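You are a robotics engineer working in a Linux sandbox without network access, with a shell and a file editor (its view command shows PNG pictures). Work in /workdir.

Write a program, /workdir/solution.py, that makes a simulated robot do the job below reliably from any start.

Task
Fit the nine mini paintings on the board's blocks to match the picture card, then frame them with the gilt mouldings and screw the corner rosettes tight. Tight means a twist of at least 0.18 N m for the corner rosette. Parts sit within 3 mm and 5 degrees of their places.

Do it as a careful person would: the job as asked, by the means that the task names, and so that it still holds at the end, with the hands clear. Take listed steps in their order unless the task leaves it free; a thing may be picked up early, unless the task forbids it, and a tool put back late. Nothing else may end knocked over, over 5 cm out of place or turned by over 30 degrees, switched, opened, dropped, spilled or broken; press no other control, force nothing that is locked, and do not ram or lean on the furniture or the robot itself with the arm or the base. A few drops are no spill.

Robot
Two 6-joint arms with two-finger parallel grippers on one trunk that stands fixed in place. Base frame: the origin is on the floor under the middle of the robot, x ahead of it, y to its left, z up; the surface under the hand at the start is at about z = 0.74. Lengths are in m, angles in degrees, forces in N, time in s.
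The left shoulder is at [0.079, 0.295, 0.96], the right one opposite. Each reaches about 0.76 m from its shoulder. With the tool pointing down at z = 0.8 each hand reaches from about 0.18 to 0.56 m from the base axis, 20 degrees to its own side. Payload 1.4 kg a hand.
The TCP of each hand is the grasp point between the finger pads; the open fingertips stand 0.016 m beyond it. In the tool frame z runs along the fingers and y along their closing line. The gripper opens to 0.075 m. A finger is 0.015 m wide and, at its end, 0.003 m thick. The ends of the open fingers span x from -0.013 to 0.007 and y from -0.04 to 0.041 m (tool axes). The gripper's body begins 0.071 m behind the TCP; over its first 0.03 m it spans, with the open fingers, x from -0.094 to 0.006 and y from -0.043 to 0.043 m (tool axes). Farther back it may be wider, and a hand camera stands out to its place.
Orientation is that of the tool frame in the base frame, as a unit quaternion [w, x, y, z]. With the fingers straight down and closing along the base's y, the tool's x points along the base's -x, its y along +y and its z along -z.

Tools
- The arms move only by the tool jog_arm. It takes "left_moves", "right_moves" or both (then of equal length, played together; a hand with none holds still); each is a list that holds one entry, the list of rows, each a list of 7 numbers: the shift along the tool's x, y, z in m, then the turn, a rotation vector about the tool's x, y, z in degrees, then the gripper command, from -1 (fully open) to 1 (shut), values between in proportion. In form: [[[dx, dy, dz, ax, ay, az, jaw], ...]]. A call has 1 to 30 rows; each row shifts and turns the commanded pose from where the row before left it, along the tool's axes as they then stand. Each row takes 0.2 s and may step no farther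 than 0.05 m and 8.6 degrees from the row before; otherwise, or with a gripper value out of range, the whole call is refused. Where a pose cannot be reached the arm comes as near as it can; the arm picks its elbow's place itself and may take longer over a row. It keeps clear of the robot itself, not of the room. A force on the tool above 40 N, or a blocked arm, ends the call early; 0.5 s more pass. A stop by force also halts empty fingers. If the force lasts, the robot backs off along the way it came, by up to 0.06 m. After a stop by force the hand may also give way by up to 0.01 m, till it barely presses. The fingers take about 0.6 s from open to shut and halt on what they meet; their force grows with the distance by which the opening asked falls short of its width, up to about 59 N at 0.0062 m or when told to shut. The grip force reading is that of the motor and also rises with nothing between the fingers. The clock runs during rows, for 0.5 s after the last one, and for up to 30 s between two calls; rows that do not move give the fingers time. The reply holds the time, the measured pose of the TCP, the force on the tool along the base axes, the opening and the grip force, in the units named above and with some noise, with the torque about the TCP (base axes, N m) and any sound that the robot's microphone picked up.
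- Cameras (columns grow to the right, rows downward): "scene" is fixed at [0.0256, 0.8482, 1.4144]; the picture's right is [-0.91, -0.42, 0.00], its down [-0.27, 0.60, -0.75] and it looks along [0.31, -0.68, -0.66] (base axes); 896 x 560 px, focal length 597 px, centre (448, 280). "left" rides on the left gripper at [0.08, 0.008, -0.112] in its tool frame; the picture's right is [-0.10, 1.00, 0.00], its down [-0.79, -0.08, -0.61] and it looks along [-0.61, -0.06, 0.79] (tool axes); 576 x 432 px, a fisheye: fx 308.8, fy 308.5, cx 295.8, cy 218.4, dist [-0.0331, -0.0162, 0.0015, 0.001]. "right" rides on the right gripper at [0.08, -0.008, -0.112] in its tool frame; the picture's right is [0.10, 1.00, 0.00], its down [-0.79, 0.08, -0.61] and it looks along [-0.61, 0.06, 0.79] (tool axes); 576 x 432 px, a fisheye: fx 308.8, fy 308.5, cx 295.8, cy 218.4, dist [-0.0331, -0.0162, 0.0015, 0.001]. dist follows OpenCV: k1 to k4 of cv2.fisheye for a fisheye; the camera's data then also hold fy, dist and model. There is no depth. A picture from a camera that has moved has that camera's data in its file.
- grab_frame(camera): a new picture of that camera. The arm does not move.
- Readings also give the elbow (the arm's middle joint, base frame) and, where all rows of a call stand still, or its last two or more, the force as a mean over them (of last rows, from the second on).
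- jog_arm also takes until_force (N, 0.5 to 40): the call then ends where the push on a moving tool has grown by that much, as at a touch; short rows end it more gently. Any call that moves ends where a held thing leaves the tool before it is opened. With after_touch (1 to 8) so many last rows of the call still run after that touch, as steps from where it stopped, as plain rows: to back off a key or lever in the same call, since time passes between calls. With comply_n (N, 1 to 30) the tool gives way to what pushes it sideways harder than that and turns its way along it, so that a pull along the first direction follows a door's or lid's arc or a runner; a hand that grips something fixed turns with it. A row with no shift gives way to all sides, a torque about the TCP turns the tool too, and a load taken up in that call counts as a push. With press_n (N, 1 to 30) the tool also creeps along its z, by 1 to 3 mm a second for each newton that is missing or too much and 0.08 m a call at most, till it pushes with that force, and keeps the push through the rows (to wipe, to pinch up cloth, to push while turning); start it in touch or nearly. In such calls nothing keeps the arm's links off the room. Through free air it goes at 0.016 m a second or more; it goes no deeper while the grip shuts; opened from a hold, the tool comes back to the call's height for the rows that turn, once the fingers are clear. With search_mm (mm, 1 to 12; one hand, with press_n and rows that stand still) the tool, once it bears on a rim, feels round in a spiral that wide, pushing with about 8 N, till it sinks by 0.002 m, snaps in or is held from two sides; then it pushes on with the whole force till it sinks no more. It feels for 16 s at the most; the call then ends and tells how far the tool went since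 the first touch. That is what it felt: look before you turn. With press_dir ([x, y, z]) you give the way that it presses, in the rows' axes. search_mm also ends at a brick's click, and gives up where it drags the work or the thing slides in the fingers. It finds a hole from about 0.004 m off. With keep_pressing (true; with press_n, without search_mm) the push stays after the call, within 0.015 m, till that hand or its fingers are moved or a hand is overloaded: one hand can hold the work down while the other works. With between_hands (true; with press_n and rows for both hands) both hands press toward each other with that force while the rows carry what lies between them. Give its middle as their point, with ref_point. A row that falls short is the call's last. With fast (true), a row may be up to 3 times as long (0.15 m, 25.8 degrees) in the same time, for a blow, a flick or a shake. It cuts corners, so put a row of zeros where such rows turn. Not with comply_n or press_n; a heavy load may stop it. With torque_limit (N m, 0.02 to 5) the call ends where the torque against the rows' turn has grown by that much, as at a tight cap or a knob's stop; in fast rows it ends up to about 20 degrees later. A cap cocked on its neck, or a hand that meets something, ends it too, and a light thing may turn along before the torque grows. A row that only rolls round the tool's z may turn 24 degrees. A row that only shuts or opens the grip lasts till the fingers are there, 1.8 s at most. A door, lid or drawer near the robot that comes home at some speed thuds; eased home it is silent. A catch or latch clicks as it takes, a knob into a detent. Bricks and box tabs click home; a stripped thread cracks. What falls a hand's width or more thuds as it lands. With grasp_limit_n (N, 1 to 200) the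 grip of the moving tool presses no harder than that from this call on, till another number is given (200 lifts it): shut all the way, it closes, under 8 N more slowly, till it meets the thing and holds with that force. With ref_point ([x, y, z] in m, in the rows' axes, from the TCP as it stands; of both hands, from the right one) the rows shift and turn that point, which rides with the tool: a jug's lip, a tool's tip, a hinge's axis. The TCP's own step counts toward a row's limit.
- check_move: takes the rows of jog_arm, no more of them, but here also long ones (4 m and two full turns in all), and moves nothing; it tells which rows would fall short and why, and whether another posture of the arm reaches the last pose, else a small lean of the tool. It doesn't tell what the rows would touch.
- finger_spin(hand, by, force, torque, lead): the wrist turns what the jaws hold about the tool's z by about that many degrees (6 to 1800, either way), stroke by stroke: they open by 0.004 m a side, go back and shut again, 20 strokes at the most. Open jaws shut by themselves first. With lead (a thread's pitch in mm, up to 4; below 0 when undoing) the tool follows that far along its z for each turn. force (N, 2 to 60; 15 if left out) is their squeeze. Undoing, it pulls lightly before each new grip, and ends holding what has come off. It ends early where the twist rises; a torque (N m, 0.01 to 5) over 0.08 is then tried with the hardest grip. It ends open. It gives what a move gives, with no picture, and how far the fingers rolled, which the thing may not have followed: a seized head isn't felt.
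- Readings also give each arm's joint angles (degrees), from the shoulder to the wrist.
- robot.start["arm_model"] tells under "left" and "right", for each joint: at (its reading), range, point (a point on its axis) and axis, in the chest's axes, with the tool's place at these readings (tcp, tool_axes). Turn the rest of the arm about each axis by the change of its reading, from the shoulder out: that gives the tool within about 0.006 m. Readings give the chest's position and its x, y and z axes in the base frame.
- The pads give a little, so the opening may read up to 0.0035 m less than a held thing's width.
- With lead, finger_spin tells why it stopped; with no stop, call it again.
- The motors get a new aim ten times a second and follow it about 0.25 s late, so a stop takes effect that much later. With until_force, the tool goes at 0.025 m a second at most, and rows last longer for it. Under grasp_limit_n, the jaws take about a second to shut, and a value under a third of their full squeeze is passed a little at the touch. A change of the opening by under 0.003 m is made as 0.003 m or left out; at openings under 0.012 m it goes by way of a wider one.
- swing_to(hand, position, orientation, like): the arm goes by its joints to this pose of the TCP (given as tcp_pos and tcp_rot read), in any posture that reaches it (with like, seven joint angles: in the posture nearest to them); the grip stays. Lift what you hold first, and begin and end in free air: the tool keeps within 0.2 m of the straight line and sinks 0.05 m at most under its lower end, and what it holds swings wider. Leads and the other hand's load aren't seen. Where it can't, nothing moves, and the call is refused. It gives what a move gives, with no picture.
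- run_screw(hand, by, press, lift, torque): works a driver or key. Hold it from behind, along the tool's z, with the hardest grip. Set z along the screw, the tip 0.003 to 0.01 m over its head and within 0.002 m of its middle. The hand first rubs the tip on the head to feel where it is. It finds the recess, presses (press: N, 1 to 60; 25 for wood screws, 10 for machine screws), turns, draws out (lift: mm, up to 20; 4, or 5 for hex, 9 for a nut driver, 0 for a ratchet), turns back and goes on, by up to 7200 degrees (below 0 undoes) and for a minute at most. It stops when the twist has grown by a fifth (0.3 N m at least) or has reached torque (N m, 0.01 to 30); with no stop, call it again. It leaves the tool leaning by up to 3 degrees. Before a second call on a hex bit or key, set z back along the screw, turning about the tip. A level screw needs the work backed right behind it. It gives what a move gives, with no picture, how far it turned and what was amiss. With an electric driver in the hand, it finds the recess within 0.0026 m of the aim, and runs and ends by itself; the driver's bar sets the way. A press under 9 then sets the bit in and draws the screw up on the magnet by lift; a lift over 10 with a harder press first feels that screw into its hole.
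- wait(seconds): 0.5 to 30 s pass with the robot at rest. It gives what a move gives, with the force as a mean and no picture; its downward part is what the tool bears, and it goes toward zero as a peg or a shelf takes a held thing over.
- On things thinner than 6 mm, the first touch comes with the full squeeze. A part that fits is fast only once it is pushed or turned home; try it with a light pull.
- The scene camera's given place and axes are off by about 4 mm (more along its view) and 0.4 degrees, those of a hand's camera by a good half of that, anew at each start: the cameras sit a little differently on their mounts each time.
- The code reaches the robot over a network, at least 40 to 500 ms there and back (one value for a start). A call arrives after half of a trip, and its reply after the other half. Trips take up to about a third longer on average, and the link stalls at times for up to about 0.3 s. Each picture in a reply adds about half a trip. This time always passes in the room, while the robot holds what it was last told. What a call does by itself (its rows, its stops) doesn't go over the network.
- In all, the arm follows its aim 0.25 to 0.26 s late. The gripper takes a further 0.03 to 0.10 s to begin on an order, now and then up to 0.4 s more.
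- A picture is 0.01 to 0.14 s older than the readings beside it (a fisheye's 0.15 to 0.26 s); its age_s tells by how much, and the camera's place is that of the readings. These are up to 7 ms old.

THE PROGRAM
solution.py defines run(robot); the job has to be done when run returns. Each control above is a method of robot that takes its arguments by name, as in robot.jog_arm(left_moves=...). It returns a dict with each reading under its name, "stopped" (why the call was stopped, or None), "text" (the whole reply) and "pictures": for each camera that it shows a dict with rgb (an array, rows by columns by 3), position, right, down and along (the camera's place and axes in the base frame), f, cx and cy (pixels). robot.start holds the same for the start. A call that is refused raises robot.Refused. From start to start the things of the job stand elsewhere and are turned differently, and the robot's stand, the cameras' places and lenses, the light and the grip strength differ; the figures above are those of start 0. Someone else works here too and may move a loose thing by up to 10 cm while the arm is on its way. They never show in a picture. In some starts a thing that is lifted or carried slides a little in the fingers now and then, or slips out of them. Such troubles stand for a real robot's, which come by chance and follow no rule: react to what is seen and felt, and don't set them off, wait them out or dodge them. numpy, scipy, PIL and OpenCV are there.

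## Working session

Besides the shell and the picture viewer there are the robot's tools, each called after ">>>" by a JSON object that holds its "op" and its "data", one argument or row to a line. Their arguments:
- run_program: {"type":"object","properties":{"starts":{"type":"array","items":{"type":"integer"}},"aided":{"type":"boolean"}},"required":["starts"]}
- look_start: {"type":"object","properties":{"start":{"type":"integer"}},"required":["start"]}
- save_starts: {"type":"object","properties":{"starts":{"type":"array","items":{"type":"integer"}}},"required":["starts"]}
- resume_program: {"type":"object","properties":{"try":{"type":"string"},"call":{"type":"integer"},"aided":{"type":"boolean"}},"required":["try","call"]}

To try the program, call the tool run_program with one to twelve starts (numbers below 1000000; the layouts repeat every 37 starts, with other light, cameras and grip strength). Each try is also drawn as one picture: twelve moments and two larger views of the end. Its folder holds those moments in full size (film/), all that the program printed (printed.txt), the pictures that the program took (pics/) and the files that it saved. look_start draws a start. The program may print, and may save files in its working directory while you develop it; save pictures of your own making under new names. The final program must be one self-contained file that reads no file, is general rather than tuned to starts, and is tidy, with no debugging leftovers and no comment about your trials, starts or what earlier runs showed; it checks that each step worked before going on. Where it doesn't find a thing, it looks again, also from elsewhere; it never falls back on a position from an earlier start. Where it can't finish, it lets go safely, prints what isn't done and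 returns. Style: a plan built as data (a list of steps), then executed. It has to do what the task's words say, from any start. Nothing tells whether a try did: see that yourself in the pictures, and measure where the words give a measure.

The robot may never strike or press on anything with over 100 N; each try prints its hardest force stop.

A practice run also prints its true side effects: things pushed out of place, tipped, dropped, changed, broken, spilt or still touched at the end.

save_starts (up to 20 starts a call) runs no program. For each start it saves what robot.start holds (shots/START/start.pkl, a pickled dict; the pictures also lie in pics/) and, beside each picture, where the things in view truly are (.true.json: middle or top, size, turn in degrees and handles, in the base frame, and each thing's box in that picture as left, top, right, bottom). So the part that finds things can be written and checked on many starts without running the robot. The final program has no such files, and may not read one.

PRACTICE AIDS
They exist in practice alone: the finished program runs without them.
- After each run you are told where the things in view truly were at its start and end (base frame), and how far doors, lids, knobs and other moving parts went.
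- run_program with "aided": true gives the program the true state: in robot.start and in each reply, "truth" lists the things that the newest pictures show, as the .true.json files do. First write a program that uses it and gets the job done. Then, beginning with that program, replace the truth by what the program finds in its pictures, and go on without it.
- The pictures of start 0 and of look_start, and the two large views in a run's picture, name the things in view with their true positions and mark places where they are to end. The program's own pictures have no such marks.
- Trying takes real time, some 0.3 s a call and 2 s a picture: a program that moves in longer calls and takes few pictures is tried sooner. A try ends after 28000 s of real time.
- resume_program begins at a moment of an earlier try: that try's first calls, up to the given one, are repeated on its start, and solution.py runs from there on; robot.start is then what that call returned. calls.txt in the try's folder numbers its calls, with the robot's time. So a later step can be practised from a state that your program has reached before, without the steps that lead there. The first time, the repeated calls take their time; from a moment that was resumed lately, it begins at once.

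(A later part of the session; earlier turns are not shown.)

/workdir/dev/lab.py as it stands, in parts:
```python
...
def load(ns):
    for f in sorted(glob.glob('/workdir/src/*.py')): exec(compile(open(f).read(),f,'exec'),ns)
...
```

```bash
cd /workdir; sed -n 301,560p src/h_job.py; cat dev/runner.py dev/build.py dev/tr.sh
```

```text
    # ---- the board

    def board_suits(self):
        scene = self.scene
        return scene.is_complete() or np.isfinite(self.room().framing_effort(scene.board, 0.01 if scene.fitted() else 0.022))

    def board_is_back(self):
        aside, _, angle = miss(self.scene.board, self.scene.board_home)
        return aside < 0.025 and angle < 12 * DEG

    def return_board(self):
        self.scene.doubt_all()
        self.slide_board(self.scene.board_home)

    def pull_board(self):
        """Slides the board within reach, after clearing its way."""
        scene = self.scene
        goal = self.room().working_pose()
        path = widened(paint(blank(), apply(np.array([scene.board, goal]), BOARD[0].hull).reshape(-1, 3), 1), 8 * MM)
        for part in scene.loose():
            if part.pose is not None and at(path, part.hull).any():
                self.put_aside(part, widened(path, 0.015))
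        self.slide_board(goal)

    def slide_board(self, goal):
        """Slides the board by its middle, with the fingers closing along the way if they can."""
        scene = self.scene
        handle = MIDDLE_PAINTING if scene.part_at(PAINTING_PLACES[4]) else MIDDLE_BLOCK
        efforts = self.room().efforts(handle, scene.board[None], fingers=False)[0]
        efforts += abs((scene.board @ handle.grasps)[:, :3, X] @ unit(place_of(goal) - place_of(scene.board)))
        efforts += self.room().efforts(handle, goal[None], fingers=False)[0]
        index, grasp = self.choose(efforts, "the board is out of reach")
        arm, grasp = self.arms[index], handle.grasps[grasp]

        def locate(view):
            self.see_board(view, 0.02)
            return levelled(scene.board) @ grasp

        self.grasp(arm, scene.board @ grasp, handle.width, locate)
        grasp, goal = inv(scene.board) @ arm.hand, shift(z=scene.board[2, 3] - TABLE) @ goal
        try:
            arm.go(shift(z=-5 * MM) @ arm.hand, shift(z=-5 * MM) @ goal @ grasp, stride=8 * MM, rest=2, free=False)
            arm.go(shift(z=-3 * MM) @ goal @ inv(arm.hand @ inv(grasp)) @ goal @ grasp, stride=8 * MM, rest=2, free=False)
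            arm.go(arm.hand, free=False)
        finally:
            scene.set_board(levelled(arm.hand @ inv(grasp)))
        arm.grip(handle.width + 8 * MM)
        arm.go(shift(z=HOVER + 0.02) @ arm.hand, stride=0.01, rest=2)
        self.see_board(self.look(arm))
        if miss(scene.board, goal)[0] > 0.012:
            raise Setback("the board did not come along")

    # ---- fitting

    def bring(self, parts, place):
        """Brings one of these parts over its place. Returns the arm and the place, turned as the part will be."""
        hop = self.fetch(parts, lambda room: room.fitting(parts[0].kind, self.scene.board, place, FIRST_TURN))
        place = place @ turn(Z, np.round(yaw_of(inv(self.scene.board @ place) @ hop.target) / (15 * DEG)) * 15 * DEG)
        self.travel(hop.arm, raised(self.scene.board @ place, TABLE + 0.055) @ inv(hop.arm.load))
        self.see_work(hop.arm)
        return hop.arm, place

    def see_work(self, arm):
        """Measures the held part and the board in one picture. Returns the part's pose in the board's frame."""
        view, load = self.look(arm), arm.load
        self.see_load(view)
        self.see_board(view, 0.03)
        if lean_of(inv(load) @ arm.load) > 10 * DEG:
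            raise Setback(f"the {arm.held.kind.name} has swung in the fingers")
        return inv(self.scene.board) @ view.hand @ arm.load

    def hand_for(self, arm, pose):
        """The hand's pose that puts the held part at a pose in the board's frame."""
        return self.scene.board @ pose @ inv(arm.load)

    def align(self, arm, pose, within):
        """Holds the part at a pose over the board, going by sight."""
        for _ in range(3):
            arm.go(self.hand_for(arm, pose), stride=0.01)
            arm.settle(self.hand_for(arm, pose), within)
            aside, above, angle = miss(self.see_work(arm), pose)
            if aside < 1.5 * within and abs(above) < 2.5 * MM and angle < 1.5 * DEG:
                return

    def steer(self, arm, pose, arrived, tries, firm=(1, 1, 0)):
        """Slides the held part toward a pose by sight. The aim leads it ever more against friction where it is
        firm (1), gives way where it is soft (-1), and hunts about if that does not do. Returns whether it has arrived."""
        lead, firm, seen = np.zeros(3), np.array(firm), inv(self.scene.board) @ arm.hand @ arm.load
        for count in range(tries):
            error = place_of(inv(pose) @ seen)
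            lead = np.clip(np.where(firm < 0, error, lead - firm * error * (count > 0)), -7 * MM, 7 * MM)
            hunt = self.random.normal(0, 1.2 * MM, 3) * abs(firm) * (count > 2)
            arm.go(self.hand_for(arm, pose @ shift(*lead + hunt)), stride=4 * MM, rest=2, free=False)
            seen = self.see_work(arm)
            if arrived(seen):
                return True
        return False

    def leave_fitted(self, arm, place, aside=np.eye(4)):
        """Lets go of a part and makes sure that it sits in its place."""
        part = arm.held
        self.let_go(arm, aside)
        part.place, part.pose = place, self.scene.board @ place
        view = self.look(arm)
        if not self.scene.sight_board(view) or part.kind is MOULDING or not self.scene.sits(view, part):
            self.check(part)

    def fit_painting(self, place):
        arm, _ = self.bring([part for part, its in zip(self.scene.paintings, PAINTING_PLACES) if its is place], place)
        for _ in range(3):
            self.align(arm, shift(z=0.012) @ place, 0.8 * MM)
            if self.steer(arm, place, lambda seen: miss(seen, place)[1] < 3 * MM, 6):
                return self.leave_fitted(arm, place)
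        raise Setback("the painting does not go onto its block")

    def lay_moulding(self, place):
        """Lowers a moulding beside its studs and slides it in: its mitres guide it."""
        def is_in(seen):
            return (inv(place) @ seen)[1, 3] < 0.8 * MM

        arm, _ = self.bring(self.scene.loose(MOULDING), place)
        beside = place @ shift(0, 0.011)
        self.align(arm, shift(z=0.032) @ beside, 1.5 * MM)
        self.align(arm, shift(z=5 * MM) @ beside, 1 * MM)
        for height, firm in ((2 * MM, (-1, 1, 0.5)), (-3 * MM, (-1, 1, 0))):
            if not self.steer(arm, place @ shift(0, -1 * MM, height), is_in, 8, firm):
                raise Setback("the moulding does not go between its studs")
        self.leave_fitted(arm, place, shift(*(self.scene.board @ place)[:3, Y] * -1.5 * MM))

    def touch(self, arm, pose):
        """Sets the held rosette down lightly at a pose over the board. Returns the height at which it stops."""
        hover = shift(z=5.5 * MM) @ pose
        arm.go(shift(z=5 * MM) @ arm.hand, self.hand_for(arm, hover), stride=4 * MM)
        self.see_work(arm)
        arm.settle(self.hand_for(arm, hover), (1.2 * MM, 1.2 * MM, 3 * MM), 2)
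        arm.go(self.hand_for(arm, shift(z=-4.5 * MM) @ pose), stride=3 * MM, rest=2, free=False)
        return (arm.hand @ arm.load)[2, 3] + FLEX * arm.force[Z]

    def is_fast(self, arm):
        """Pulls lightly at the held rosette. Returns whether its thread holds it."""
        start = arm.hand
        for rise in np.arange(2, 11, 2) * MM:
            arm.go(shift(z=rise) @ start, rest=2, free=False)
            if arm.force[Z] < -LIGHT_PULL or miss(arm.hand, start)[1] > 3 * MM:
                break
        return arm.force[Z] < -LIGHT_PULL

    def start_rosette(self, place):
        """Feels for the top of a stud, tries the rosette on it until it sinks lower than that, and turns it onto the thread."""
        self.scene.doubt_all()
        arm, top = self.bring(self.scene.loose(ROSETTE), place)
        felt = np.mean([self.touch(arm, top @ shift(0, aside)) for aside in (-5 * MM, 5 * MM)])
        level, sight = (self.scene.board @ top)[2, 3], place_of(inv(arm.load) @ arm.mount())
        arm.load = arm.load @ shift(*(level - felt) * sight / sight[Z])
        for count in range(MOST_TOUCHES):
            aside = self.random.normal(0, min(count / 4, 1) * MM, 2)
            if self.touch(arm, top @ SEEN_OFF @ shift(*aside)) < level + 0.45 * SUNK:
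                turned = top @ turn(Z, np.linspace(0, -FIRST_TURN, 13)) @ SEEN_OFF
                arm.go(*self.hand_for(arm, shift(z=-4.5 * MM) @ turned), rest=2, free=False)
                if self.is_fast(arm):
                    return self.leave_fitted(arm, place)
        raise Setback("the rosette does not go onto its stud")

    def resists(self, arm):
        """Turns the gripped rosette on in small steps. Returns whether the twist shows it to be tight."""
        centre = shift(*place_of(arm.hand))
        for count, hand in enumerate(centre @ turn(Z, np.arange(-2, -21, -2) * DEG) @ inv(centre) @ arm.hand):
            arm.go(hand, rest=3, free=False)
            if arm.torque[Z] > TIGHT or count > 3 and arm.torque[Z] < TWIST_RISE:
                break
        return arm.torque[Z] > TIGHT

    def stroke(self, arm, hands, gently):
        """Grips a started rosette and turns it along these hand poses. Returns whether it resists."""
        arm.go(hands[0], stride=6 * MM, rest=2)
        arm.settle(hands[0], (3 * MM, 3 * MM, 1.2 * MM), 6)
        arm.grip(0)
        if abs(arm.gap - ROSETTE.width + 1.5 * MM) > 2.5 * MM:
            raise Setback("the fingers did not close on the rosette")
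        if miss(arm.hand, hands[0])[1] < -2 * MM:
            return False
        if not gently:
            with suppress(Setback):
                arm.go(*hands[1:], free=False, torque_limit=TWIST_RISE)
                return False
        return self.resists(arm)

    def tighten(self, place):
        """Screws a started rosette down, stroke by stroke, until it has resisted in two grips running."""
        scene, part = self.scene, self.scene.part_at(place)
        scene.doubt_all()
        heading, index, grasp = self.choose(self.room(part).fitting(ROSETTE, scene.board, place)[1], "the rosette is out of reach")
        arm, over, resisted = self.arms[index], shift(z=0.012), False
        grasps = HEADINGS[heading] @ turn(Z, np.linspace(0, -STROKE, 25)) @ ROSETTE.grasps[grasp]
        arm.opening = ROSETTE.width + 0.012
        self.travel(arm, over @ scene.board @ place @ shift(z=0.01) @ grasps[0])
        for _ in range(MOST_STROKES):
            view = self.look(arm)
            self.see_board(view, 0.02)
            if not scene.sits(view, part):
                self.check(part)
                raise Setback("the rosette is not where the hand expects it")
            hands = levelled(scene.board @ raised(inv(scene.board) @ part.pose, LOWEST_GRIP - ROSETTE.depth)) @ grasps
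            resists = self.stroke(arm, hands, gently=resisted)
            arm.go(arm.hand, free=False)
            arm.grip(ROSETTE.width + 0.012)
            if resists and resisted:
                part.tight = True
                return arm.go(shift(z=HOVER) @ arm.hand, stride=0.01, free=False)
            arm.go(over @ arm.hand, over @ hands[0], rest=2)
            resisted = resists
        raise Setback("the rosette does not get tight")

    # ---- checking

    def nudge(self, part, along):
        """Pushes a moulding home from outside with the shut fingers, so far from its middle."""
        scene, outside, inside = self.scene, part.place @ shift(along, 0.03), part.place @ shift(along, 0.012)
        index, grasp = self.choose(self.room().efforts(NUDGE, (scene.board @ outside)[None])[0], "the moulding is out of reach")
        arm, grasp = self.arms[index], NUDGE.grasps[grasp]
        arm.opening = 0
        self.see_board(self.look_from(arm, shift(z=HOVER) @ scene.board @ outside @ grasp), 0.02)
        start = scene.board @ outside @ grasp
        if not self.lower(arm, start, 4 * MM):
            raise Setback("the fingers met something")
        arm.go(scene.board @ inside @ grasp, stride=3 * MM, rest=2, free=False)
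        arm.go(start, shift(z=HOVER) @ start, stride=0.01, free=False)

    def is_home(self, part):
        """Looks, if need be from several sides, whether a part sits in its place; nudges a moulding that has crept out."""
        for count in range(5):
            view = self.look_at(part)
            if part.kind is not MOULDING and self.scene.sits(view, part):
                return True
            if part.kind is MOULDING and (gaps := self.scene.gaps(view, part)) is not None:
                out = (gaps > (1 + 0.3 * count) * MM) & ~self.scene.clamped_ends(part)
                if out.any():
                    self.nudge(part, 0.6 * MOULDING_ENDS[out, X].mean())
                    continue
                if np.hypot(gaps.mean(), np.ptp(gaps) / 2) < 2.7 * MM:
                    return True
            self.doubt += 1
        return False

    def check(self, part):
        """A part that does not sit in its place counts as loose again, unless rosettes hold it."""
        part.checked = self.is_home(part)
        if not part.checked:
            if part.kind is not MOULDING or not self.scene.rosettes_on(part):
                part.lose()
            raise Setback(f"the {part.kind.name} does not sit in its place")
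"""dev wrapper: traces skills, logs calls, writes checkpoints. Used as: solution.py = source + 'from runner import wrap; run=wrap(globals())'"""
import pickle,time,os,json,traceback,functools,sys
import numpy as np
np.set_printoptions(precision=1,suppress=True,linewidth=220)
class Stop(Exception): pass
class Rec:
    def __init__(s,robot,n=0):
        s.robot=robot;s.start=robot.start;s.Refused=robot.Refused;s.n=n;s.clock=0;s.f=open('calls.pkl','wb');s.pics=0;s.truth=robot.start.get('truth');s.last=robot.start
    def __getattr__(s,name):
        if name.startswith('__'): raise AttributeError(name)
        def f(**k):
            s.n+=1;r=getattr(s.robot,name)(**k);rr={a:b for a,b in r.items() if a!='pictures'};s.clock=r.get('clock',s.clock)
            if name=='grab_frame': s.pics+=1
            else: s.last=r
            if 'truth' in r: s.truth=r['truth']
            pickle.dump((s.n,name,k,rr),s.f);s.f.flush()
            if r.get('stopped') or any('sound' in a or 'reach' in a for a in r) or name in('finger_spin',): s.log('  !',name,r['text'].replace('\n',' | ')[:700] if name=='finger_spin' else [(a,r[a]) for a in r if a=='stopped' or 'sound' in a or 'reach' in a])
            return r
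        return f
def wrap_run(G,resume=None,patch=None):
    def run(robot):
        np=G['np'];inv=np.linalg.inv;MM=.001;DEG=np.pi/180;out=open('trace.txt','w');t0=time.time();depth=[0]
        R=Rec(robot)
        def log(*a): print('%4d %6.1f'%(R.n,R.clock),' '*depth[0],*a,file=out,flush=True)
        R.log=log;G['log']=log
        fmt=G['fmt']=lambda T:np.round(G['step_of'](T)/([MM]*3+[DEG]*3),1)
        def desc(T): return '(%.3f %.3f %.3f h%.0f t%.0f)'%(*T[:3,3],G['yaw_of'](T)/DEG,np.degrees(np.arcsin(T[2,0]))*1)
        def hook(cls,name,after=None,before=None):
            o=getattr(cls,name)
            def f(*a,**k):
                if before: log(name,*before(*a,**k));depth[0]+=1
                try: r=o(*a,**k)
                finally:
                    if before: depth[0]-=1
                if after: log(name,*after(r,*a,**k))
                return r
            setattr(cls,name,f)
        Job,Scene,Arm,View=G['Job'],G['Scene'],G['Arm'],G['View']
        ofit=G['fit_within'];last=[None]
        def fit(*a,**k): last[0]=ofit(*a,**k);return last[0]
        G['fit_within']=fit;q=lambda:'n%d s%.2f'%(last[0].count,last[0].support)
        os.makedirs('views',exist_ok=True);olook=Job.look
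        def look(s,a):
            v=olook(s,a);v.n=R.n
            pickle.dump(dict(arm=a.name,joints=a.joints,gap=a.gap,cal=a.calibration,frame=a.frame,mount=a.given_mount,load=a.load if a.held else None,held=s.scene.parts.index(a.held) if a.held else None,board=s.scene.board,
                parts=[(p.pose,p.place) for p in s.scene.parts],lens={k:x for k,x in v.lens.items() if k!='rgb'},png=G['cv2'].imencode('.png',v.lens['rgb'])[1]),open('views/%d.pkl'%R.n,'wb'))
            return v
        Job.look=look
        hook(Job,'take',before=lambda s,h:(h.arm.name,h.part.kind.name,s.scene.parts.index(h.part),'from',desc(h.source@h.grasp),'to',desc(h.target@h.grasp),'final' if h.final else 'stage','e%.1f'%h.effort))
        hook(Job,'lower',after=lambda r,s,a,h,w:(fmt(inv(h)@a.hand),r));hook(Job,'grasp',after=lambda r,s,a,h,w,l:('gap',a.gap))
        LL=[];osl=Job.see_load
        def see_load(s,v):
            r=osl(s,v);LL[:]=[fmt(v.arm.load)[[0,2]],'p%.1f'%(np.arctan2(v.arm.load[0,2],v.arm.load[2,2])/DEG),q().split()[1]] if r else ['-']
            if sys._getframe(1).f_code.co_name!='see_work': log('see_load',*LL)
            return r
        Job.see_load=see_load
        hook(Job,'see_work',after=lambda r,s,a:(fmt(inv(min(G['PAINTING_PLACES'] if a.held.kind.name=='painting' else G['MOULDING_PLACES'] if a.held.kind.name=='moulding' else G['ROSETTE_PLACES'],key=lambda p:np.linalg.norm((p-r)[:2,3])))@r),'B',fmt(s.scene.board)[[0,1,5]],q(),'F',a.force,'L',*LL))
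        hook(Job,'steer',before=lambda *a,**k:());hook(Job,'is_fast',after=lambda r,s,a:(r,'Fz',a.force[2],'z%.1f'%((inv(s.scene.board)@a.hand@a.load)[2,3]/MM-33.5)));hook(Job,'touch',after=lambda r,s,a,p:('%.1f'%((r-(s.scene.board@p)[2,3])/MM),'kin',fmt(inv(s.hand_for(a,p))@a.hand)[:3],'Fz',a.force[2]))
        hook(Job,'lay_down',before=lambda s,a,T:(desc(T),))
        hook(Job,'find',before=lambda s,p:(p.kind.name,))
        hook(Job,'slide_board',before=lambda s,g:(desc(s.scene.board),desc(g)),after=lambda r,s,g:(desc(s.scene.board),))
        hook(Job,'get_to_know',after=lambda r,s,a:(a.name,desc(r[1]),a.fingertips is not None,a.calibration/([DEG]*6+[MM]*3+[DEG]*2+[MM]*3+[DEG]*3)))
        hook(Job,'survey',after=lambda r,s:([None if p.pose is None else desc(p.pose) for p in s.scene.parts],))
        hook(Job,'nudge',before=lambda s,p,x:('%.2f'%x,));hook(Job,'stroke',after=lambda r,s,a,h,gently:(r,'z%.1f'%((inv(s.scene.board)@a.hand)[2,3]/MM),'turned %.0f'%((G['yaw_of'](inv(a.hand)@h[0])/DEG+30)%360-30),'T',a.torque[2],'F',a.force,'gap',a.gap))
        hook(Job,'look_at',after=lambda r,s,p:(r.arm.name,desc(r.hand),'eye',fmt(inv(p.pose)@r.camera)[:3].round(),q()))
        hook(Scene,'gaps',after=lambda r,s,v,p:(None if r is None else r/MM,q()))
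        hook(Scene,'sits',after=lambda r,s,v,p:(r,fmt(inv(s.board@p.place)@last[0].pose),q(),'B',fmt(s.board)[[0,1,2,5]]))
        osight=Scene.sight
        def sight(s,v,p,g,*a,**k):
            r=osight(s,v,p,g,*a,**k)
            if sys._getframe(1).f_code.co_name not in('<listcomp>','identify','see_load','sits'): log(' sight',p.kind.name,*(('OK',fmt(inv(g)@r.pose),'n%d s%.2f'%(r.count,r.support)) if r else ('FAIL',fmt(inv(g)@last[0].pose),q())))
            return r
        Scene.sight=sight
        if resume: R.start=pickle.load(open('/workdir/shots/0/start.pkl','rb'))
        job=Job(R)
        if resume:
            ck=pickle.load(open(resume(robot) if callable(resume) else resume,'rb'));R.n=ck['n'];restore(G,job,ck)
        if resume: dump(G,job,R.n)
        oatt=G['attempt'];bad=[];LIMIT=G.setdefault('LIMIT',[10])
        def attempt(j,name,action):
            if j.scene.parts and not any(a.held for a in j.arms): dump(G,j,R.n)
            if len(bad)>LIMIT[0] and name not in('recover','clear the hands'): raise Stop()
            log('=====',name,'real %.0f cpu %.0f'%(time.time()-t0,time.process_time()))
            def act():
                try: action()
                except (G['Setback'],R.Refused) as e: log('SETBACK',repr(e));bad.append(e);depth[0]=0;raise
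            return oatt(j,name,act)
        G['attempt']=attempt;G['Job']=lambda r:job;G['JobClass']=Job
        try:
            if patch: patch(G,job,R)
            G['plain_run'](R)
        except Stop: log('STOPPED');print('dev stop')
        except Exception: log(traceback.format_exc());print(traceback.format_exc()[-900:])
        log('END real %.0f cpu %.0f pics %d'%(time.time()-t0,time.process_time(),R.pics))
    return run
def places(G): return G['PAINTING_PLACES']+G['MOULDING_PLACES']+G['ROSETTE_PLACES']
def dump(G,j,n):
    S=j.scene;P=places(G);os.makedirs('ck',exist_ok=True)
    if not os.path.exists('ck/maps.npz'): np.savez_compressed('ck/maps.npz',off_table=S.off_table,card_relief=S.card_relief)
    pickle.dump(dict(n=n,maps=os.path.abspath('ck/maps.npz'),arms=[{k:v for k,v in a.__dict__.items() if k not in('robot','picture')} for a in j.arms],
        scene={k:v for k,v in S.__dict__.items() if k not in('parts','paintings','off_table','card_relief')},
        parts=[dict({k:v for k,v in p.__dict__.items() if k not in('kind','shape','pattern','place')},kind=p.kind.name,art=p.shape[0].colour,place=next((i for i,x in enumerate(P) if x is p.place),None)) for p in S.parts]),open('ck/%d.pkl'%n,'wb'))
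def restore(G,j,ck):
    S=j.scene;P=places(G);S.__dict__.update(ck['scene']);S.__dict__.update(np.load(ck['maps']));S.parts=[]
    for a,d in zip(j.arms,ck['arms']): a.__dict__.update(d)
    for d in ck['parts']:
        d=dict(d);k=d.pop('kind').upper();art=d.pop('art');pl=d.pop('place')
        p=G['Part'](G[k],G['painting_shape'](art) if k=='PAINTING' else G[k+'_SHAPE']);p.__dict__.update(d);p.place=None if pl is None else P[pl];S.parts.append(p)
    S.paintings=S.parts[:9]
    if S.board_home is None: S.board_home=G['upright'](.50,.03,.74,.3)
"""build.py [dev [resume_ck] [patch_module]]"""
import sys;sys.path.insert(0,'/workdir/dev')
from lab import source
s=source();a=sys.argv[1:]
if a:
    ck=a[1] if len(a)>1 and a[1]!='-' else None;pm=a[2] if len(a)>2 else None
    s+=f"\n\nimport sys;sys.path.insert(0,'/workdir/dev')\nimport runner\nplain_run=run\n"+(f"from {pm} import patch\n" if pm else "patch=None\n")+f"run=runner.wrap_run(globals(),{ck!r},patch)\n"
open('/workdir/solution.py','w').write(s);compile(s,'s','exec');print(len(s.splitlines()),'lines')
#!/bin/bash
# tr.sh RUN FROM TO : compact trace
awk -v a=${2:-0} -v b=${3:-99999} '$1>=a && $1<=b' /workdir/runs/$1/trace.txt | sed -E 's/^ *([0-9]+) +[0-9.]+ /\1/; s/ +/ /g; s/\[ /[/g; s/ \]/]/g; s/ real [0-9]+ cpu [0-9]+//' | cut -c1-${4:-150}
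```

```bash
cd /workdir; cp -r src tmp/src_ctx7; for s in 1 2 6 12 20 23 27 32; do echo "== $s"; grep -nE "slide_board|SETBACK|  ! " runs/031_start$s/trace.txt | sed -E 's/^[0-9]+: *//; s/ +/ /g' | cut -c1-170 | head -24; done
```

```text
== 1
137 268.9 slide_board (0.350 0.061 0.739 h0 t0) (0.400 0.000 0.740 h0 t0)
145 285.9 ! jog_arm [('stopped', 'stopped in row 13 (left hand): the held thing left the tool; the commanded pose is now the measured one')]
146 287.1 SETBACK Setback('stopped in row 13 (left hand): the held thing left the tool; the commanded pose is now the measured one')
162 309.0 SETBACK Setback('the board has been moved')
177 330.4 slide_board (0.359 0.052 0.740 h-1 t0) (0.400 0.000 0.740 h0 t0)
190 352.1 ! jog_arm [('stopped', 'stopped in row 8 (left hand): the held thing left the tool; the commanded pose is now the measured one')]
191 353.3 SETBACK Setback('stopped in row 8 (left hand): the held thing left the tool; the commanded pose is now the measured one')
232 414.6 SETBACK Setback('the board is not where it was')
241 427.9 SETBACK Setback('the spot on the table is not free')
270 467.7 SETBACK Setback('the board has been moved')
287 492.3 slide_board (0.370 0.041 0.740 h-1 t0) (0.400 0.000 0.740 h0 t0)
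300 515.1 SETBACK Setback('the board did not come along')
306 522.4 slide_board (0.377 0.025 0.740 h-2 t-0) (0.400 0.000 0.740 h0 t0)
322 547.4 SETBACK Setback('the board did not come along')
328 554.8 slide_board (0.385 0.017 0.740 h0 t0) (0.400 0.000 0.740 h0 t0)
342 576.7 SETBACK Setback('the board did not come along')
348 583.9 slide_board (0.385 0.017 0.740 h0 t0) (0.400 0.000 0.740 h0 t0)
364 608.4 SETBACK Setback('the board did not come along')
370 615.6 slide_board (0.384 0.017 0.740 h0 t0) (0.400 0.000 0.740 h0 t0)
384 641.5 SETBACK Setback('the board did not come along')
== 2
65 102.1 slide_board (0.374 -0.003 0.740 h-2 t0) (0.400 -0.020 0.740 h0 t0)
83 156.9 SETBACK Setback('the board did not come along')
89 162.9 slide_board (0.383 -0.010 0.741 h1 t0) (0.400 -0.020 0.740 h0 t0)
104 182.5 SETBACK Setback('the board did not come along')
110 188.5 slide_board (0.384 -0.010 0.741 h0 t0) (0.400 -0.020 0.740 h0 t0)
132 215.8 SETBACK Setback('the board did not come along')
138 221.8 slide_board (0.387 -0.011 0.741 h1 t0) (0.400 -0.020 0.740 h0 t0)
154 246.6 slide_board (0.391 -0.015 0.741 h0 t0)
303 433.4 ! jog_arm [('stopped', None), ('left hand out of reach, approached as far as the arm can', "row 4 (row 4: the arm would meet the robot's body; short by 0.003 m 
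304 434.4 SETBACK Setback('left hand out of reach, approached as far as the arm can')
385 530.3 SETBACK Setback('the painting is not where it was')
619 832.3 SETBACK Setback('no grasp leads the moulding to its place')
625 838.9 SETBACK Setback('no grasp leads the moulding to its place')
631 844.9 SETBACK Setback('no grasp leads the moulding to its place')
637 850.9 SETBACK Setback('no grasp leads the moulding to its place')
643 857.0 SETBACK Setback('no grasp leads the moulding to its place')
649 863.0 SETBACK Setback('no grasp leads the moulding to its place')
== 6
100 226.0 slide_board (0.424 0.092 0.740 h-17 t0) (0.400 -0.020 0.740 h0 t0)
108 243.8 ! jog_arm [('stopped', 'stopped in row 13 (left hand): the held thing left the tool; the commanded pose is now the measured one')]
109 245.3 SETBACK Setback('stopped in row 13 (left hand): the held thing left the tool; the commanded pose is now the measured one')
126 273.4 SETBACK Setback('the board has been moved')
141 297.3 slide_board (0.418 0.065 0.741 h-11 t0) (0.400 -0.020 0.740 h0 t0)
151 316.0 ! jog_arm [('stopped', 'stopped in row 12 (left hand): the held thing left the tool; the commanded pose is now the measured one')]
152 317.5 SETBACK Setback('stopped in row 12 (left hand): the held thing left the tool; the commanded pose is now the measured one')
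193 383.6 SETBACK Setback('the board has been moved')
230 450.7 slide_board (0.412 0.040 0.740 h-7 t0) (0.400 -0.020 0.740 h0 t0)
248 484.9 slide_board (0.401 -0.011 0.741 h0 t-0)
699 1201.1 SETBACK Setback('the moulding does not go between its studs')
857 1473.1 ! jog_arm [('stopped', 'stopped in row 4 (right hand): the held thing left the tool; the commanded pose is now the measured one')]
858 1474.6 SETBACK Setback('stopped in row 4 (right hand): the held thing left the tool; the commanded pose is now the measured one')
1222 2184.3 ! jog_arm [('stopped', 'stopped in row 14 (left hand): the torque grew by the amount asked; the commanded pose is now the measured one')]
1342 2472.8 ! jog_arm [('stopped', 'stopped in row 14 (left hand): the torque grew by the amount asked; the commanded pose is now the measured one')]
1361 2504.8 ! jog_arm [('stopped', 'stopped in row 2 (left hand): the torque grew by the amount asked; the commanded pose is now the measured one')]
1492 2794.5 ! jog_arm [('stopped', 'stopped in row 14 (left hand): the torque grew by the amount asked; the commanded pose is now the measured one')]
1597 3020.1 SETBACK Setback('the fingers did not close on the rosette')
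1672 3194.7 ! jog_arm [('stopped', 'stopped in row 15 (right hand): the torque grew by the amount asked; the commanded pose is now the measured one')]
1714 3277.7 slide_board (0.403 -0.006 0.740 h-0 t-0) (0.424 0.092 0.740 h-17 t0)
1731 3309.2 slide_board (0.429 0.098 0.741 h-15 t0)
== 12
68 123.8 slide_board (0.455 -0.026 0.740 h-2 t0) (0.400 -0.020 0.740 h0 t0)
82 177.0 slide_board (0.403 -0.016 0.740 h-1 t-0)
174 308.3 SETBACK Setback('the painting is not where it was')
368 559.8 SETBACK Setback('no grasp leads the painting to its place')
374 567.4 SETBACK Setback('no grasp leads the painting to its place')
380 574.4 SETBACK Setback('no grasp leads the painting to its place')
386 581.3 SETBACK Setback('no grasp leads the painting to its place')
392 588.1 SETBACK Setback('no grasp leads the painting to its place')
398 594.9 SETBACK Setback('no grasp leads the painting to its place')
404 601.8 SETBACK Setback('no grasp leads the painting to its place')
== 20
117 233.3 slide_board (0.287 0.099 0.740 h-7 t0) (0.390 -0.020 0.740 h0 t0)
129 253.9 ! jog_arm [('stopped', 'stopped in row 13 (left hand): the held thing left the tool; the commanded pose is now the measured one')]
130 255.2 SETBACK Setback('stopped in row 13 (left hand): the held thing left the tool; the commanded pose is now the measured one')
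136 262.6 slide_board (0.333 0.050 0.739 h-3 t0) (0.390 -0.020 0.740 h0 t0)
138 266.8 SETBACK Setback('the board has been moved')
144 274.7 slide_board (0.294 0.090 0.740 h-5 t0) (0.390 -0.020 0.740 h0 t0)
151 287.6 ! jog_arm [('stopped', 'stopped in row 13 (left hand): the held thing left the tool; the commanded pose is now the measured one')]
152 288.8 SETBACK Setback('stopped in row 13 (left hand): the held thing left the tool; the commanded pose is now the measured one')
158 296.3 slide_board (0.331 0.049 0.740 h-3 t0) (0.390 -0.020 0.740 h0 t0)
161 305.6 SETBACK Setback('the board has been moved')
167 313.2 slide_board (0.298 0.085 0.740 h-5 t0) (0.390 -0.020 0.740 h0 t0)
182 340.6 slide_board (0.401 -0.018 0.741 h1 t0)
554 881.4 ! jog_arm [('stopped', 'stopped in row 4 (right hand): the held thing left the tool; the commanded pose is now the measured one')]
555 882.6 SETBACK Setback('stopped in row 4 (right hand): the held thing left the tool; the commanded pose is now the measured one')
941 1462.4 SETBACK Setback('the moulding is out of reach')
1121 1877.7 ! jog_arm [('stopped', 'stopped in row 13 (left hand): the torque grew by the amount asked; the commanded pose is now the measured one')]
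1241 2138.8 ! jog_arm [('stopped', 'stopped in row 15 (left hand): the torque grew by the amount asked; the commanded pose is now the measured one')]
1264 2171.8 ! jog_arm [('stopped', 'stopped in row 2 (left hand): the torque grew by the amount asked; the commanded pose is now the measured one')]
1291 2210.5 ! jog_arm [('stopped', 'stopped in row 2 (left hand): the torque grew by the amount asked; the commanded pose is now the measured one')]
1318 2248.6 ! jog_arm [('stopped', 'stopped in row 2 (left hand): the torque grew by the amount asked; the commanded pose is now the measured one')]
1330 2266.5 SETBACK Setback('the rosette does not get tight')
1474 2562.1 ! jog_arm [('stopped', 'stopped in row 14 (left hand): the torque grew by the amount asked; the commanded pose is now the measured one')]
1615 2847.4 ! jog_arm [('stopped', 'stopped in row 13 (right hand): the torque grew by the amount asked; the commanded pose is now the measured one')]
1654 2919.2 ! jog_arm [('stopped', 'stopped in row 2 (left hand): the torque grew by the amount asked; the commanded pose is now the measured one')]
== 23
70 108.7 slide_board (0.465 -0.018 0.740 h-23 t0) (0.390 0.020 0.740 h0 t0)
85 156.2 ! jog_arm [('stopped', 'stopped in row 14 (right hand): the held thing left the tool; the commanded pose is now the measured one')]
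86 157.2 SETBACK Setback('stopped in row 14 (right hand): the held thing left the tool; the commanded pose is now the measured one')
104 182.5 SETBACK Setback('the board has been moved')
119 199.6 slide_board (0.434 0.001 0.741 h-11 t0) (0.390 0.020 0.740 h0 t0)
140 230.5 slide_board (0.395 0.022 0.740 h0 t-0)
591 766.1 SETBACK Setback('no grasp leads the moulding to its place')
597 772.3 SETBACK Setback('no grasp leads the moulding to its place')
603 778.1 SETBACK Setback('no grasp leads the moulding to its place')
609 783.9 SETBACK Setback('no grasp leads the moulding to its place')
615 789.7 SETBACK Setback('no grasp leads the moulding to its place')
621 795.5 SETBACK Setback('no grasp leads the moulding to its place')
627 801.3 SETBACK Setback('no grasp leads the moulding to its place')
633 807.0 SETBACK Setback('no grasp leads the moulding to its place')
== 27
109 215.1 slide_board (0.556 0.072 0.740 h-6 t0) (0.400 -0.020 0.740 h0 t0)
131 252.6 slide_board (0.400 -0.021 0.739 h0 t-0)
779 1148.2 SETBACK Setback('the rosette is not where it was')
794 1167.7 SETBACK Setback('the rosette is not where it was')
1000 1555.6 ! jog_arm [('stopped', 'stopped in row 13 (left hand): the torque grew by the amount asked; the commanded pose is now the measured one')]
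1022 1586.3 ! jog_arm [('stopped', 'stopped in row 3 (left hand): the torque grew by the amount asked; the commanded pose is now the measured one')]
1156 1886.4 ! jog_arm [('stopped', 'stopped in row 14 (left hand): the torque grew by the amount asked; the commanded pose is now the measured one')]
1294 2158.3 ! jog_arm [('stopped', 'stopped in row 14 (left hand): the torque grew by the amount asked; the commanded pose is now the measured one')]
1429 2433.9 ! jog_arm [('stopped', 'stopped in row 14 (right hand): the torque grew by the amount asked; the commanded pose is now the measured one')]
1463 2495.8 slide_board (0.400 -0.015 0.740 h-2 t-0) (0.556 0.072 0.740 h-6 t0)
1479 2524.5 slide_board (0.564 0.075 0.740 h-9 t0)
== 32
68 105.7 slide_board (0.550 -0.025 0.740 h-2 t0) (0.390 0.000 0.740 h0 t0)
78 151.7 ! jog_arm [('stopped', 'stopped in row 13 (right hand): the held thing left the tool; the commanded pose is now the measured one')]
79 152.8 SETBACK Setback('stopped in row 13 (right hand): the held thing left the tool; the commanded pose is now the measured one')
85 159.5 slide_board (0.479 -0.009 0.741 h-1 t0) (0.390 0.000 0.740 h0 t0)
89 170.9 SETBACK Setback('the board has been moved')
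161 266.4 slide_board (0.524 0.042 0.740 h-3 t-0) (0.390 0.000 0.740 h0 t0)
173 285.1 ! jog_arm [('stopped', 'stopped in row 18 (left hand): the held thing left the tool; the commanded pose is now the measured one')]
174 286.3 SETBACK Setback('stopped in row 18 (left hand): the held thing left the tool; the commanded pose is now the measured one')
180 292.9 slide_board (0.416 -0.001 0.741 h-0 t0) (0.390 0.000 0.740 h0 t0)
183 297.8 SETBACK Setback('the board has been moved')
189 304.5 slide_board (0.469 -0.041 0.740 h5 t-0) (0.390 0.000 0.740 h0 t0)
199 324.2 ! jog_arm [('stopped', 'stopped in row 12 (right hand): the held thing left the tool; the commanded pose is now the measured one')]
200 325.3 SETBACK Setback('stopped in row 12 (right hand): the held thing left the tool; the commanded pose is now the measured one')
206 332.0 slide_board (0.409 -0.003 0.740 h1 t0) (0.390 0.000 0.740 h0 t0)
208 335.2 SETBACK Setback('the board has been moved')
214 342.0 slide_board (0.452 -0.028 0.740 h3 t-0) (0.390 0.000 0.740 h0 t0)
232 367.3 SETBACK Setback('the board did not come along')
238 373.7 slide_board (0.377 0.006 0.739 h-1 t0) (0.390 0.000 0.740 h0 t0)
254 394.6 slide_board (0.383 0.002 0.739 h-0 t0)
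592 831.5 ! jog_arm [('stopped', 'stopped in row 5 (right hand): the held thing left the tool; the commanded pose is now the measured one')]
593 832.6 SETBACK Setback('stopped in row 5 (right hand): the held thing left the tool; the commanded pose is now the measured one')
792 1123.8 ! jog_arm [('stopped', 'stopped in row 6 (left hand): the held thing left the tool; the commanded pose is now the measured one')]
793 1125.0 SETBACK Setback('stopped in row 6 (left hand): the held thing left the tool; the commanded pose is now the measured one')
847 1218.8 SETBACK Setback('a rosette is not to be found')
```

```bash
cd /workdir; cat dev/rv.py | head -60; dev/tr.sh 031_start1 137 147; dev/tr.sh 031_start1 287 301; python - <<'E'
import pickle,numpy as np
np.set_printoptions(precision=3,suppress=True,linewidth=200)
def calls(r):
    f=open(f'/workdir/runs/{r}/calls.pkl','rb');o=[]
    try:
        while 1:o.append(pickle.load(f))
    except EOFError: return o
for n,name,k,r in calls('031_start1'):
    if 142<=n<=147 or 294<=n<=300:
        a='left'
        b=[t for t in r.get('truth',[]) if 'board' in t['name']]
        print(n,name,len(k.get('left_moves',k.get('right_moves',[[]]))[0]),list(k)[:1],r.get(a+'_tcp_pos'),r.get(a+'_wrist_force'),r.get(a+'_gripper_width'),r.get(a+'_gripper_force'),[(t['centre'],t['yaw']) for t in b])
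E
```

```text
"""replay helpers for traced runs"""
import sys; sys.path.insert(0,'/workdir/dev')
from lab import *
load(globals())
import runner
START=pickle.load(open('/workdir/shots/0/start.pkl','rb'))
class Rb: start=START
def calls(d):
    f=open(f'/workdir/runs/{d}/calls.pkl','rb');o=[]
    while True:
        try: o.append(pickle.load(f))
        except EOFError: return o
def fmt(T): return np.round(step_of(T)/([MM]*3+[DEG]*3),1)
def job_at(d,n):
    import os
    ks=sorted(int(f[:-4]) for f in os.listdir(f'/workdir/runs/{d}/ck') if f.endswith('pkl'));k=max([x for x in ks if x<=n] or ks[:1])
    j=Job(Rb);runner.restore(globals(),j,pickle.load(open(f'/workdir/runs/{d}/ck/{k}.pkl','rb')));return j
def view_at(d,n,j=None):
    j=j or job_at(d,n);r=pickle.load(open(f'/workdir/runs/{d}/views/{n}.pkl','rb'));a=j.arms[r['arm']=='right']
    a.joints,a.gap,a.calibration,a.frame,a.given_mount,a.load=r['joints'],r['gap'],r['cal'],r['frame'],r['mount'],r['load']
    if 'slack' in r: a.slack=r['slack']
    P=runner.places(globals());j.scene.board=r['board']
    for p,(T,pl) in zip(j.scene.parts,r['parts']): p.pose=T;p.place=None if pl is None else next(x for x in P if np.allclose(x,pl))
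    a.held=None if r['held'] is None else j.scene.parts[r['held']]
    return j,View(a,dict(r['lens'],rgb=cv2.imdecode(r['png'],1)))
def overlay(v,items=(),S=2,clear=None,crop=None):
    im=cv2.resize(v.lens['rgb'],None,fx=S,fy=S,interpolation=cv2.INTER_CUBIC)
    cs,_=cv2.findContours(cv2.resize(v.clear if clear is None else clear,None,fx=S,fy=S),cv2.RETR_LIST,cv2.CHAIN_APPROX_NONE);cv2.drawContours(im,cs,-1,(255,0,255),1)
    for sh,T in items:
        P=visible_edges(sh,apply(inv(T),place_of(v.camera)))[0]
        for u in (v.pixels(apply(T,P))+.5)*S-.5: cv2.circle(im,tuple(np.round(u*16).astype(int)),12,(0,255,0),-1,cv2.LINE_AA,4)
    if crop is not None:
        c=np.round(v.pixels(np.array(crop[0]))*S).astype(int);h=int(crop[1]*S);im=cv2.copyMakeBorder(im,h,h,h,h,0);c=np.clip(c,0,[int(576*S),int(432*S)]);im=im[c[1]:c[1]+2*h,c[0]:c[0]+2*h]
    return im
def show(d,ns,cols=2,S=1.3,crop=None):
    ims=[]
    for n in ns:
        j,v=view_at(d,n);it=[(BOARD+j.scene.shape_of(j.scene.fitted()),j.scene.board)]+[(p.shape,p.pose) for p in j.scene.loose() if p.pose is not None]
        if v.arm.held: it.append((v.arm.held.shape,v.hand@v.arm.load))
        im=overlay(v,it,S,crop=crop and (place_of(v.hand),crop));cv2.putText(im,str(n),(5,20),0,.7,(255,255,0),2);ims.append(im)
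    sheet(ims,'/workdir/tmp/a.png',cols)
def probe_im(v,shape,T,clear,S=3,win=2.5):
    p=Probes(v,shape,T,clear,8);off,st=p.nearest(win);P,O,_=visible_edges(shape,apply(inv(T),place_of(v.camera)));U=v.pixels(apply(T,P))
    im=cv2.resize(v.lens['rgb'],None,fx=S,fy=S,interpolation=cv2.INTER_CUBIC)
    for u,o,s,ok in zip(U,off,st,p.usable):
        if ok: cv2.circle(im,tuple(np.round(((u+.5)*S-.5)*16).astype(int)),16,(0,255,0) if abs(o)<1 and s>.4 else (255,0,0) if s<=.4 else (0,255,255) if o>0 else (255,0,255),-1,cv2.LINE_AA,4)
    U=U[p.usable];lo=np.maximum((U.min(0)-15)*S,0).astype(int);hi=((U.max(0)+15)*S).astype(int);return im[lo[1]:hi[1],lo[0]:hi[0]]
if __name__=='__main__':
    a=sys.argv;show(a[1],[int(x) for x in a[2].split(',')],int(a[3]) if len(a)>3 else 2,float(a[4]) if len(a)>4 else 1.3,int(a[5]) if len(a)>5 else None)
137 slide_board (0.350 0.061 0.739 h0 t0) (0.400 0.000 0.740 h0 t0)
143 lower [-0. 0.7 0.4 -0. -0.2 -0.1] True
144 grasp gap 0.0286
145 ! jog_arm [('stopped', 'stopped in row 13 (left hand): the held thing left the tool; the commanded pose is now the measured one')]
146 SETBACK Setback('stopped in row 13 (left hand): the held thing left the tool; the commanded pose is now the measured one')
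146 ===== recover
287 ===== bring the board within reach
287 slide_board (0.370 0.041 0.740 h-1 t0) (0.400 0.000 0.740 h0 t0)
293 lower [0.9 -0.1 0.6 -0.2 -0.2 0.1] True
294 grasp gap 0.0286
300 SETBACK Setback('the board did not come along')
300 ===== recover
142 grab_frame 0 ['camera'] None None None None [([0.345, 0.066, 0.757], -89.0)]
143 jog_arm 7 ['left_moves'] [0.3474, 0.0679, 0.7729] [-0.2, -0.2, 0.1] 0.0432 0.0 [([0.345, 0.066, 0.757], -89.0)]
144 jog_arm 2 ['left_moves'] [0.3473, 0.0669, 0.7728] [-0.1, 1.4, 2.9] 0.0286 52.7 [([0.345, 0.066, 0.757], -89.0)]
145 jog_arm 14 ['left_moves'] [0.3839, 0.0213, 0.7745] [-0.3, 0.3, -0.4] 0.0 40.6 [([0.355, 0.054, 0.757], -90.0)]
146 wait 0 ['seconds'] [0.385, 0.0203, 0.7743] [0.3, 0.0, -0.7] 0.0 40.2 [([0.355, 0.054, 0.757], -90.0)]
147 wait 0 ['seconds'] [0.385, 0.0203, 0.7743] [-0.7, 0.4, -0.4] 0.0 40.2 [([0.355, 0.054, 0.757], -90.0)]
294 jog_arm 2 ['left_moves'] [0.3636, 0.0432, 0.7733] [0.4, 0.1, 1.0] 0.0286 53.0 [([0.363, 0.043, 0.757], -91.0)]
295 jog_arm 10 ['left_moves'] [0.3709, 0.0332, 0.7751] [-4.5, 5.7, 4.8] 0.0286 52.9 [([0.368, 0.037, 0.757], -91.0)]
296 jog_arm 13 ['left_moves'] [0.3774, 0.0247, 0.7753] [-7.2, 8.5, 8.7] 0.0286 53.0 [([0.374, 0.029, 0.757], -91.0)]
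297 jog_arm 2 ['left_moves'] [0.3761, 0.0268, 0.7757] [0.3, -0.8, 1.9] 0.0286 52.5 [([0.374, 0.029, 0.757], -91.0)]
298 jog_arm 2 ['left_moves'] [0.3763, 0.0279, 0.7763] [-0.2, 0.9, 1.3] 0.0365 0.1 [([0.374, 0.029, 0.757], -91.0)]
299 jog_arm 9 ['left_moves'] [0.3772, 0.0295, 0.8388] [-0.1, -0.8, -0.6] 0.0367 0.0 [([0.374, 0.029, 0.757], -91.0)]
300 grab_frame 0 ['camera'] None None None None [([0.374, 0.029, 0.757], -91.0)]
```

```bash
cd /workdir; dev/tr.sh 031_start32 775 850 130 | head -40; dev/tr.sh 031_start6 845 880 130| head -24; dev/tr.sh 031_start20 545 575 130 | head -20; dev/tr.sh 031_start32 580 612 130 | head -24; ls runs/031_start32/views | sort -n | tail -12 | tr '\n' ' '
```

```text
775 lower [2.8 0.6 2. 0.3 -0.1 0.1] True
779 take left rosette 12 from (0.332 0.200 0.744 h37 t10) to (0.497 0.118 0.776 h-30 t10) final e0.2
782 sight rosette OK [0.3 0.1 -2.5 0.2 0. -0.] n63 s0.98
785 sight rosette OK [0.8 -0. 0.5 0. 0. 0.] n59 s0.92
786 lower [1.2 -1.1 0.1 0.1 -0.2 0.] True
789 grasp gap 0.0304
791 see_load [0.2 -2.2] p8.8 s0.98
792 ! jog_arm [('stopped', 'stopped in row 6 (left hand): the held thing left the tool; the commanded pose is now the measured one
793 SETBACK Setback('stopped in row 6 (left hand): the held thing left the tool; the commanded pose is now the measured one')
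793 ===== recover
799 ===== find lost parts
799 find rosette
815 sight rosette OK [0.1 -0. -0.7 -0.2 -0.2 0.] n64 s1.00
815 sight rosette OK [0.4 -0.1 -1. -0. -0. 0.] n64 s1.00
817 sight rosette OK [-1.7 -0.4 -1.3 0.2 -0. 0.] n64 s1.00
817 sight rosette OK [0.6 -1.9 -1. 0. 0.1 0.] n64 s1.00
819 sight rosette OK [4.1 -1.2 -1.1 -0. -0. 0.] n64 s1.00
819 sight rosette OK [2.5 -1.7 -1.2 0. 0.2 0.] n64 s1.00
819 sight rosette OK [4.8 -0.7 -1.3 -0. 0.4 0.] n63 s0.98
821 sight rosette OK [-2.3 -0.9 -1.1 -0.1 0.4 0.] n61 s0.95
823 sight rosette OK [-1.4 0.7 -0.8 -0. 0. -0.] n64 s1.00
825 sight rosette FAIL [0.1 -2.7 -0.7 0.2 0.1 0.] n62 s0.97
825 sight rosette OK [5.7 -4.5 -0.7 0. 0.1 0.] n62 s0.97
827 sight rosette OK [3.8 -1.6 -0.2 -0.1 -0.1 -0.] n59 s0.92
829 sight rosette OK [-2. -0.4 0.1 -0.3 -0.5 -0.] n63 s0.98
847 SETBACK Setback('a rosette is not to be found')
847 ===== recover
845 look_at left (0.403 0.096 0.881 h-90 t5) eye [13. 83. 250.] n1013 s0.90
845 gaps [0.2 -0.2] n68 s1.00
845 ===== start rosette 1
845 take right rosette 14 from (0.265 -0.320 0.742 h60 t20) to (0.322 0.168 0.743 h39 t20) stage e2.6
848 sight rosette OK [0.8 1. 1.2 0. -0.3 -0.] n64 s1.00
853 sight rosette OK [-1.4 -0.3 0.4 -0. -0.5 -0.] n62 s0.97
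854 lower [0.8 -0.2 0.9 0.1 0.1 0.2] True
856 grasp gap 0.0302
857 ! jog_arm [('stopped', 'stopped in row 4 (right hand): the held thing left the tool; the commanded pose is now the measured on
858 SETBACK Setback('stopped in row 4 (right hand): the held thing left the tool; the commanded pose is now the measured one')
858 ===== recover
864 ===== find lost parts
864 find rosette
866 sight rosette OK [4.5 3.2 -1. 0.1 0.1 -0.] n62 s0.97
866 sight rosette OK [1.5 5.6 -0.1 0.2 -0.1 0.] n52 s0.81
866 ===== start rosette 2
866 take right rosette 12 from (0.446 -0.350 0.741 h0 t10) to (0.286 0.103 0.776 h46 t10) final e0.0
868 sight rosette OK [-4.2 -4.6 1. -0. -0.3 -0.] n64 s1.00
873 sight rosette OK [-0.3 0.1 0.4 -0.2 -0.3 -0.] n64 s1.00
874 lower [1.4 -0.2 1.5 0. -0.1 -0.2] True
877 grasp gap 0.0302
879 see_load [0.3 -2.] p10.1 s0.86
547 sight moulding OK [4.1 1.7 0.7 -0. -0.9 -0.1] n131 s0.96
550 sight moulding OK [-0.7 0.5 0.1 -0. -0.9 -0.1] n107 s0.96
551 lower [-1.2 0.3 -0.2 -0.1 0.1 0.3] True
553 grasp gap 0.0227
554 ! jog_arm [('stopped', 'stopped in row 4 (right hand): the held thing left the tool; the commanded pose is now the measured on
555 SETBACK Setback('stopped in row 4 (right hand): the held thing left the tool; the commanded pose is now the measured one')
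555 ===== recover
561 ===== find lost parts
561 find moulding
563 sight rosette OK [1.3 -3.3 0.1 -0.2 0.1 0.] n57 s0.89
565 sight rosette OK [1.8 6.4 -1. -0.1 0. 0.] n64 s1.00
565 sight rosette OK [-0.1 2.2 -0.7 0. -0.1 0.] n63 s0.98
565 sight rosette OK [6.1 5.4 -0.5 0. -0.1 0.] n59 s0.92
565 ===== lay moulding 4
565 take right moulding 15 from (0.258 -0.357 0.746 h-32 t0) to (0.288 -0.076 0.758 h90 t-0) final e0.2
567 sight moulding OK [-11.6 -0.6 -1.5 -0. -0.3 -0.4] n166 s0.92
570 sight moulding OK [1.4 0.1 0.5 -0. -0.1 0.1] n139 s0.93
571 lower [-2.6 -0.3 -1. -0.1 0.2 -0.1] True
575 grasp gap 0.0227
581 sits True [0.1 -0.6 0.8 -0.1 -0.1 -0.1] n125 s1.00 B [381.2 3.3 739.1 0.3]
581 ===== lay moulding 1
581 take right moulding 13 from (0.404 -0.386 0.746 h-1 t10) to (0.496 -0.051 0.759 h90 t10) final e0.0
584 sight moulding OK [-2.1 0.9 0.3 0.1 -0.2 -0.2] n168 s0.91
586 sight moulding OK [0.1 -0.1 0.2 0.1 0.2 0.] n165 s0.93
587 lower [1.8 -0. 0.9 -0. -0.1 -0.1] True
591 grasp gap 0.0228
592 ! jog_arm [('stopped', 'stopped in row 5 (right hand): the held thing left the tool; the commanded pose is now the measured on
593 SETBACK Setback('stopped in row 5 (right hand): the held thing left the tool; the commanded pose is now the measured one')
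593 ===== recover
599 ===== find lost parts
599 find moulding
601 sight moulding OK [-1. 1.7 1.1 0.9 0.4 -0.1] n129 s0.83
601 sight rosette OK [2.2 1.9 -0.4 0.3 -0.3 0.] n64 s1.00
601 ===== lay moulding 2
601 take right moulding 9 from (0.420 -0.309 0.747 h0 t10) to (0.326 0.118 0.758 h0 t10) final e0.0
603 sight moulding OK [2.2 -3.1 -1.7 0. 0.1 0.2] n169 s0.91
606 sight moulding OK [0.5 -0.4 0.1 -0. 0.4 -0.1] n162 s0.93
609 lower [-0.8 -0.1 -0.2 -0. 0.1 0.] True
610 grasp gap 0.0232
612 see_load [52.6 -15.7] p10.4 s0.91
896.pkl 898.pkl 900.pkl 902.pkl 906.pkl 908.pkl 910.pkl 912.pkl 914.pkl 916.pkl 918.pkl 920.pkl 
```

```bash
cd /workdir/dev; python rv.py 031_start32 801,803,805,825 2 1.1 ; ls ../runs/031_start32/views | sort -n | awk -F. '$1>790 && $1<830' | tr '\n' ' '
```

```text
791.pkl 801.pkl 803.pkl 805.pkl 807.pkl 809.pkl 811.pkl 815.pkl 817.pkl 819.pkl 821.pkl 823.pkl 825.pkl 827.pkl 829.pkl 
```

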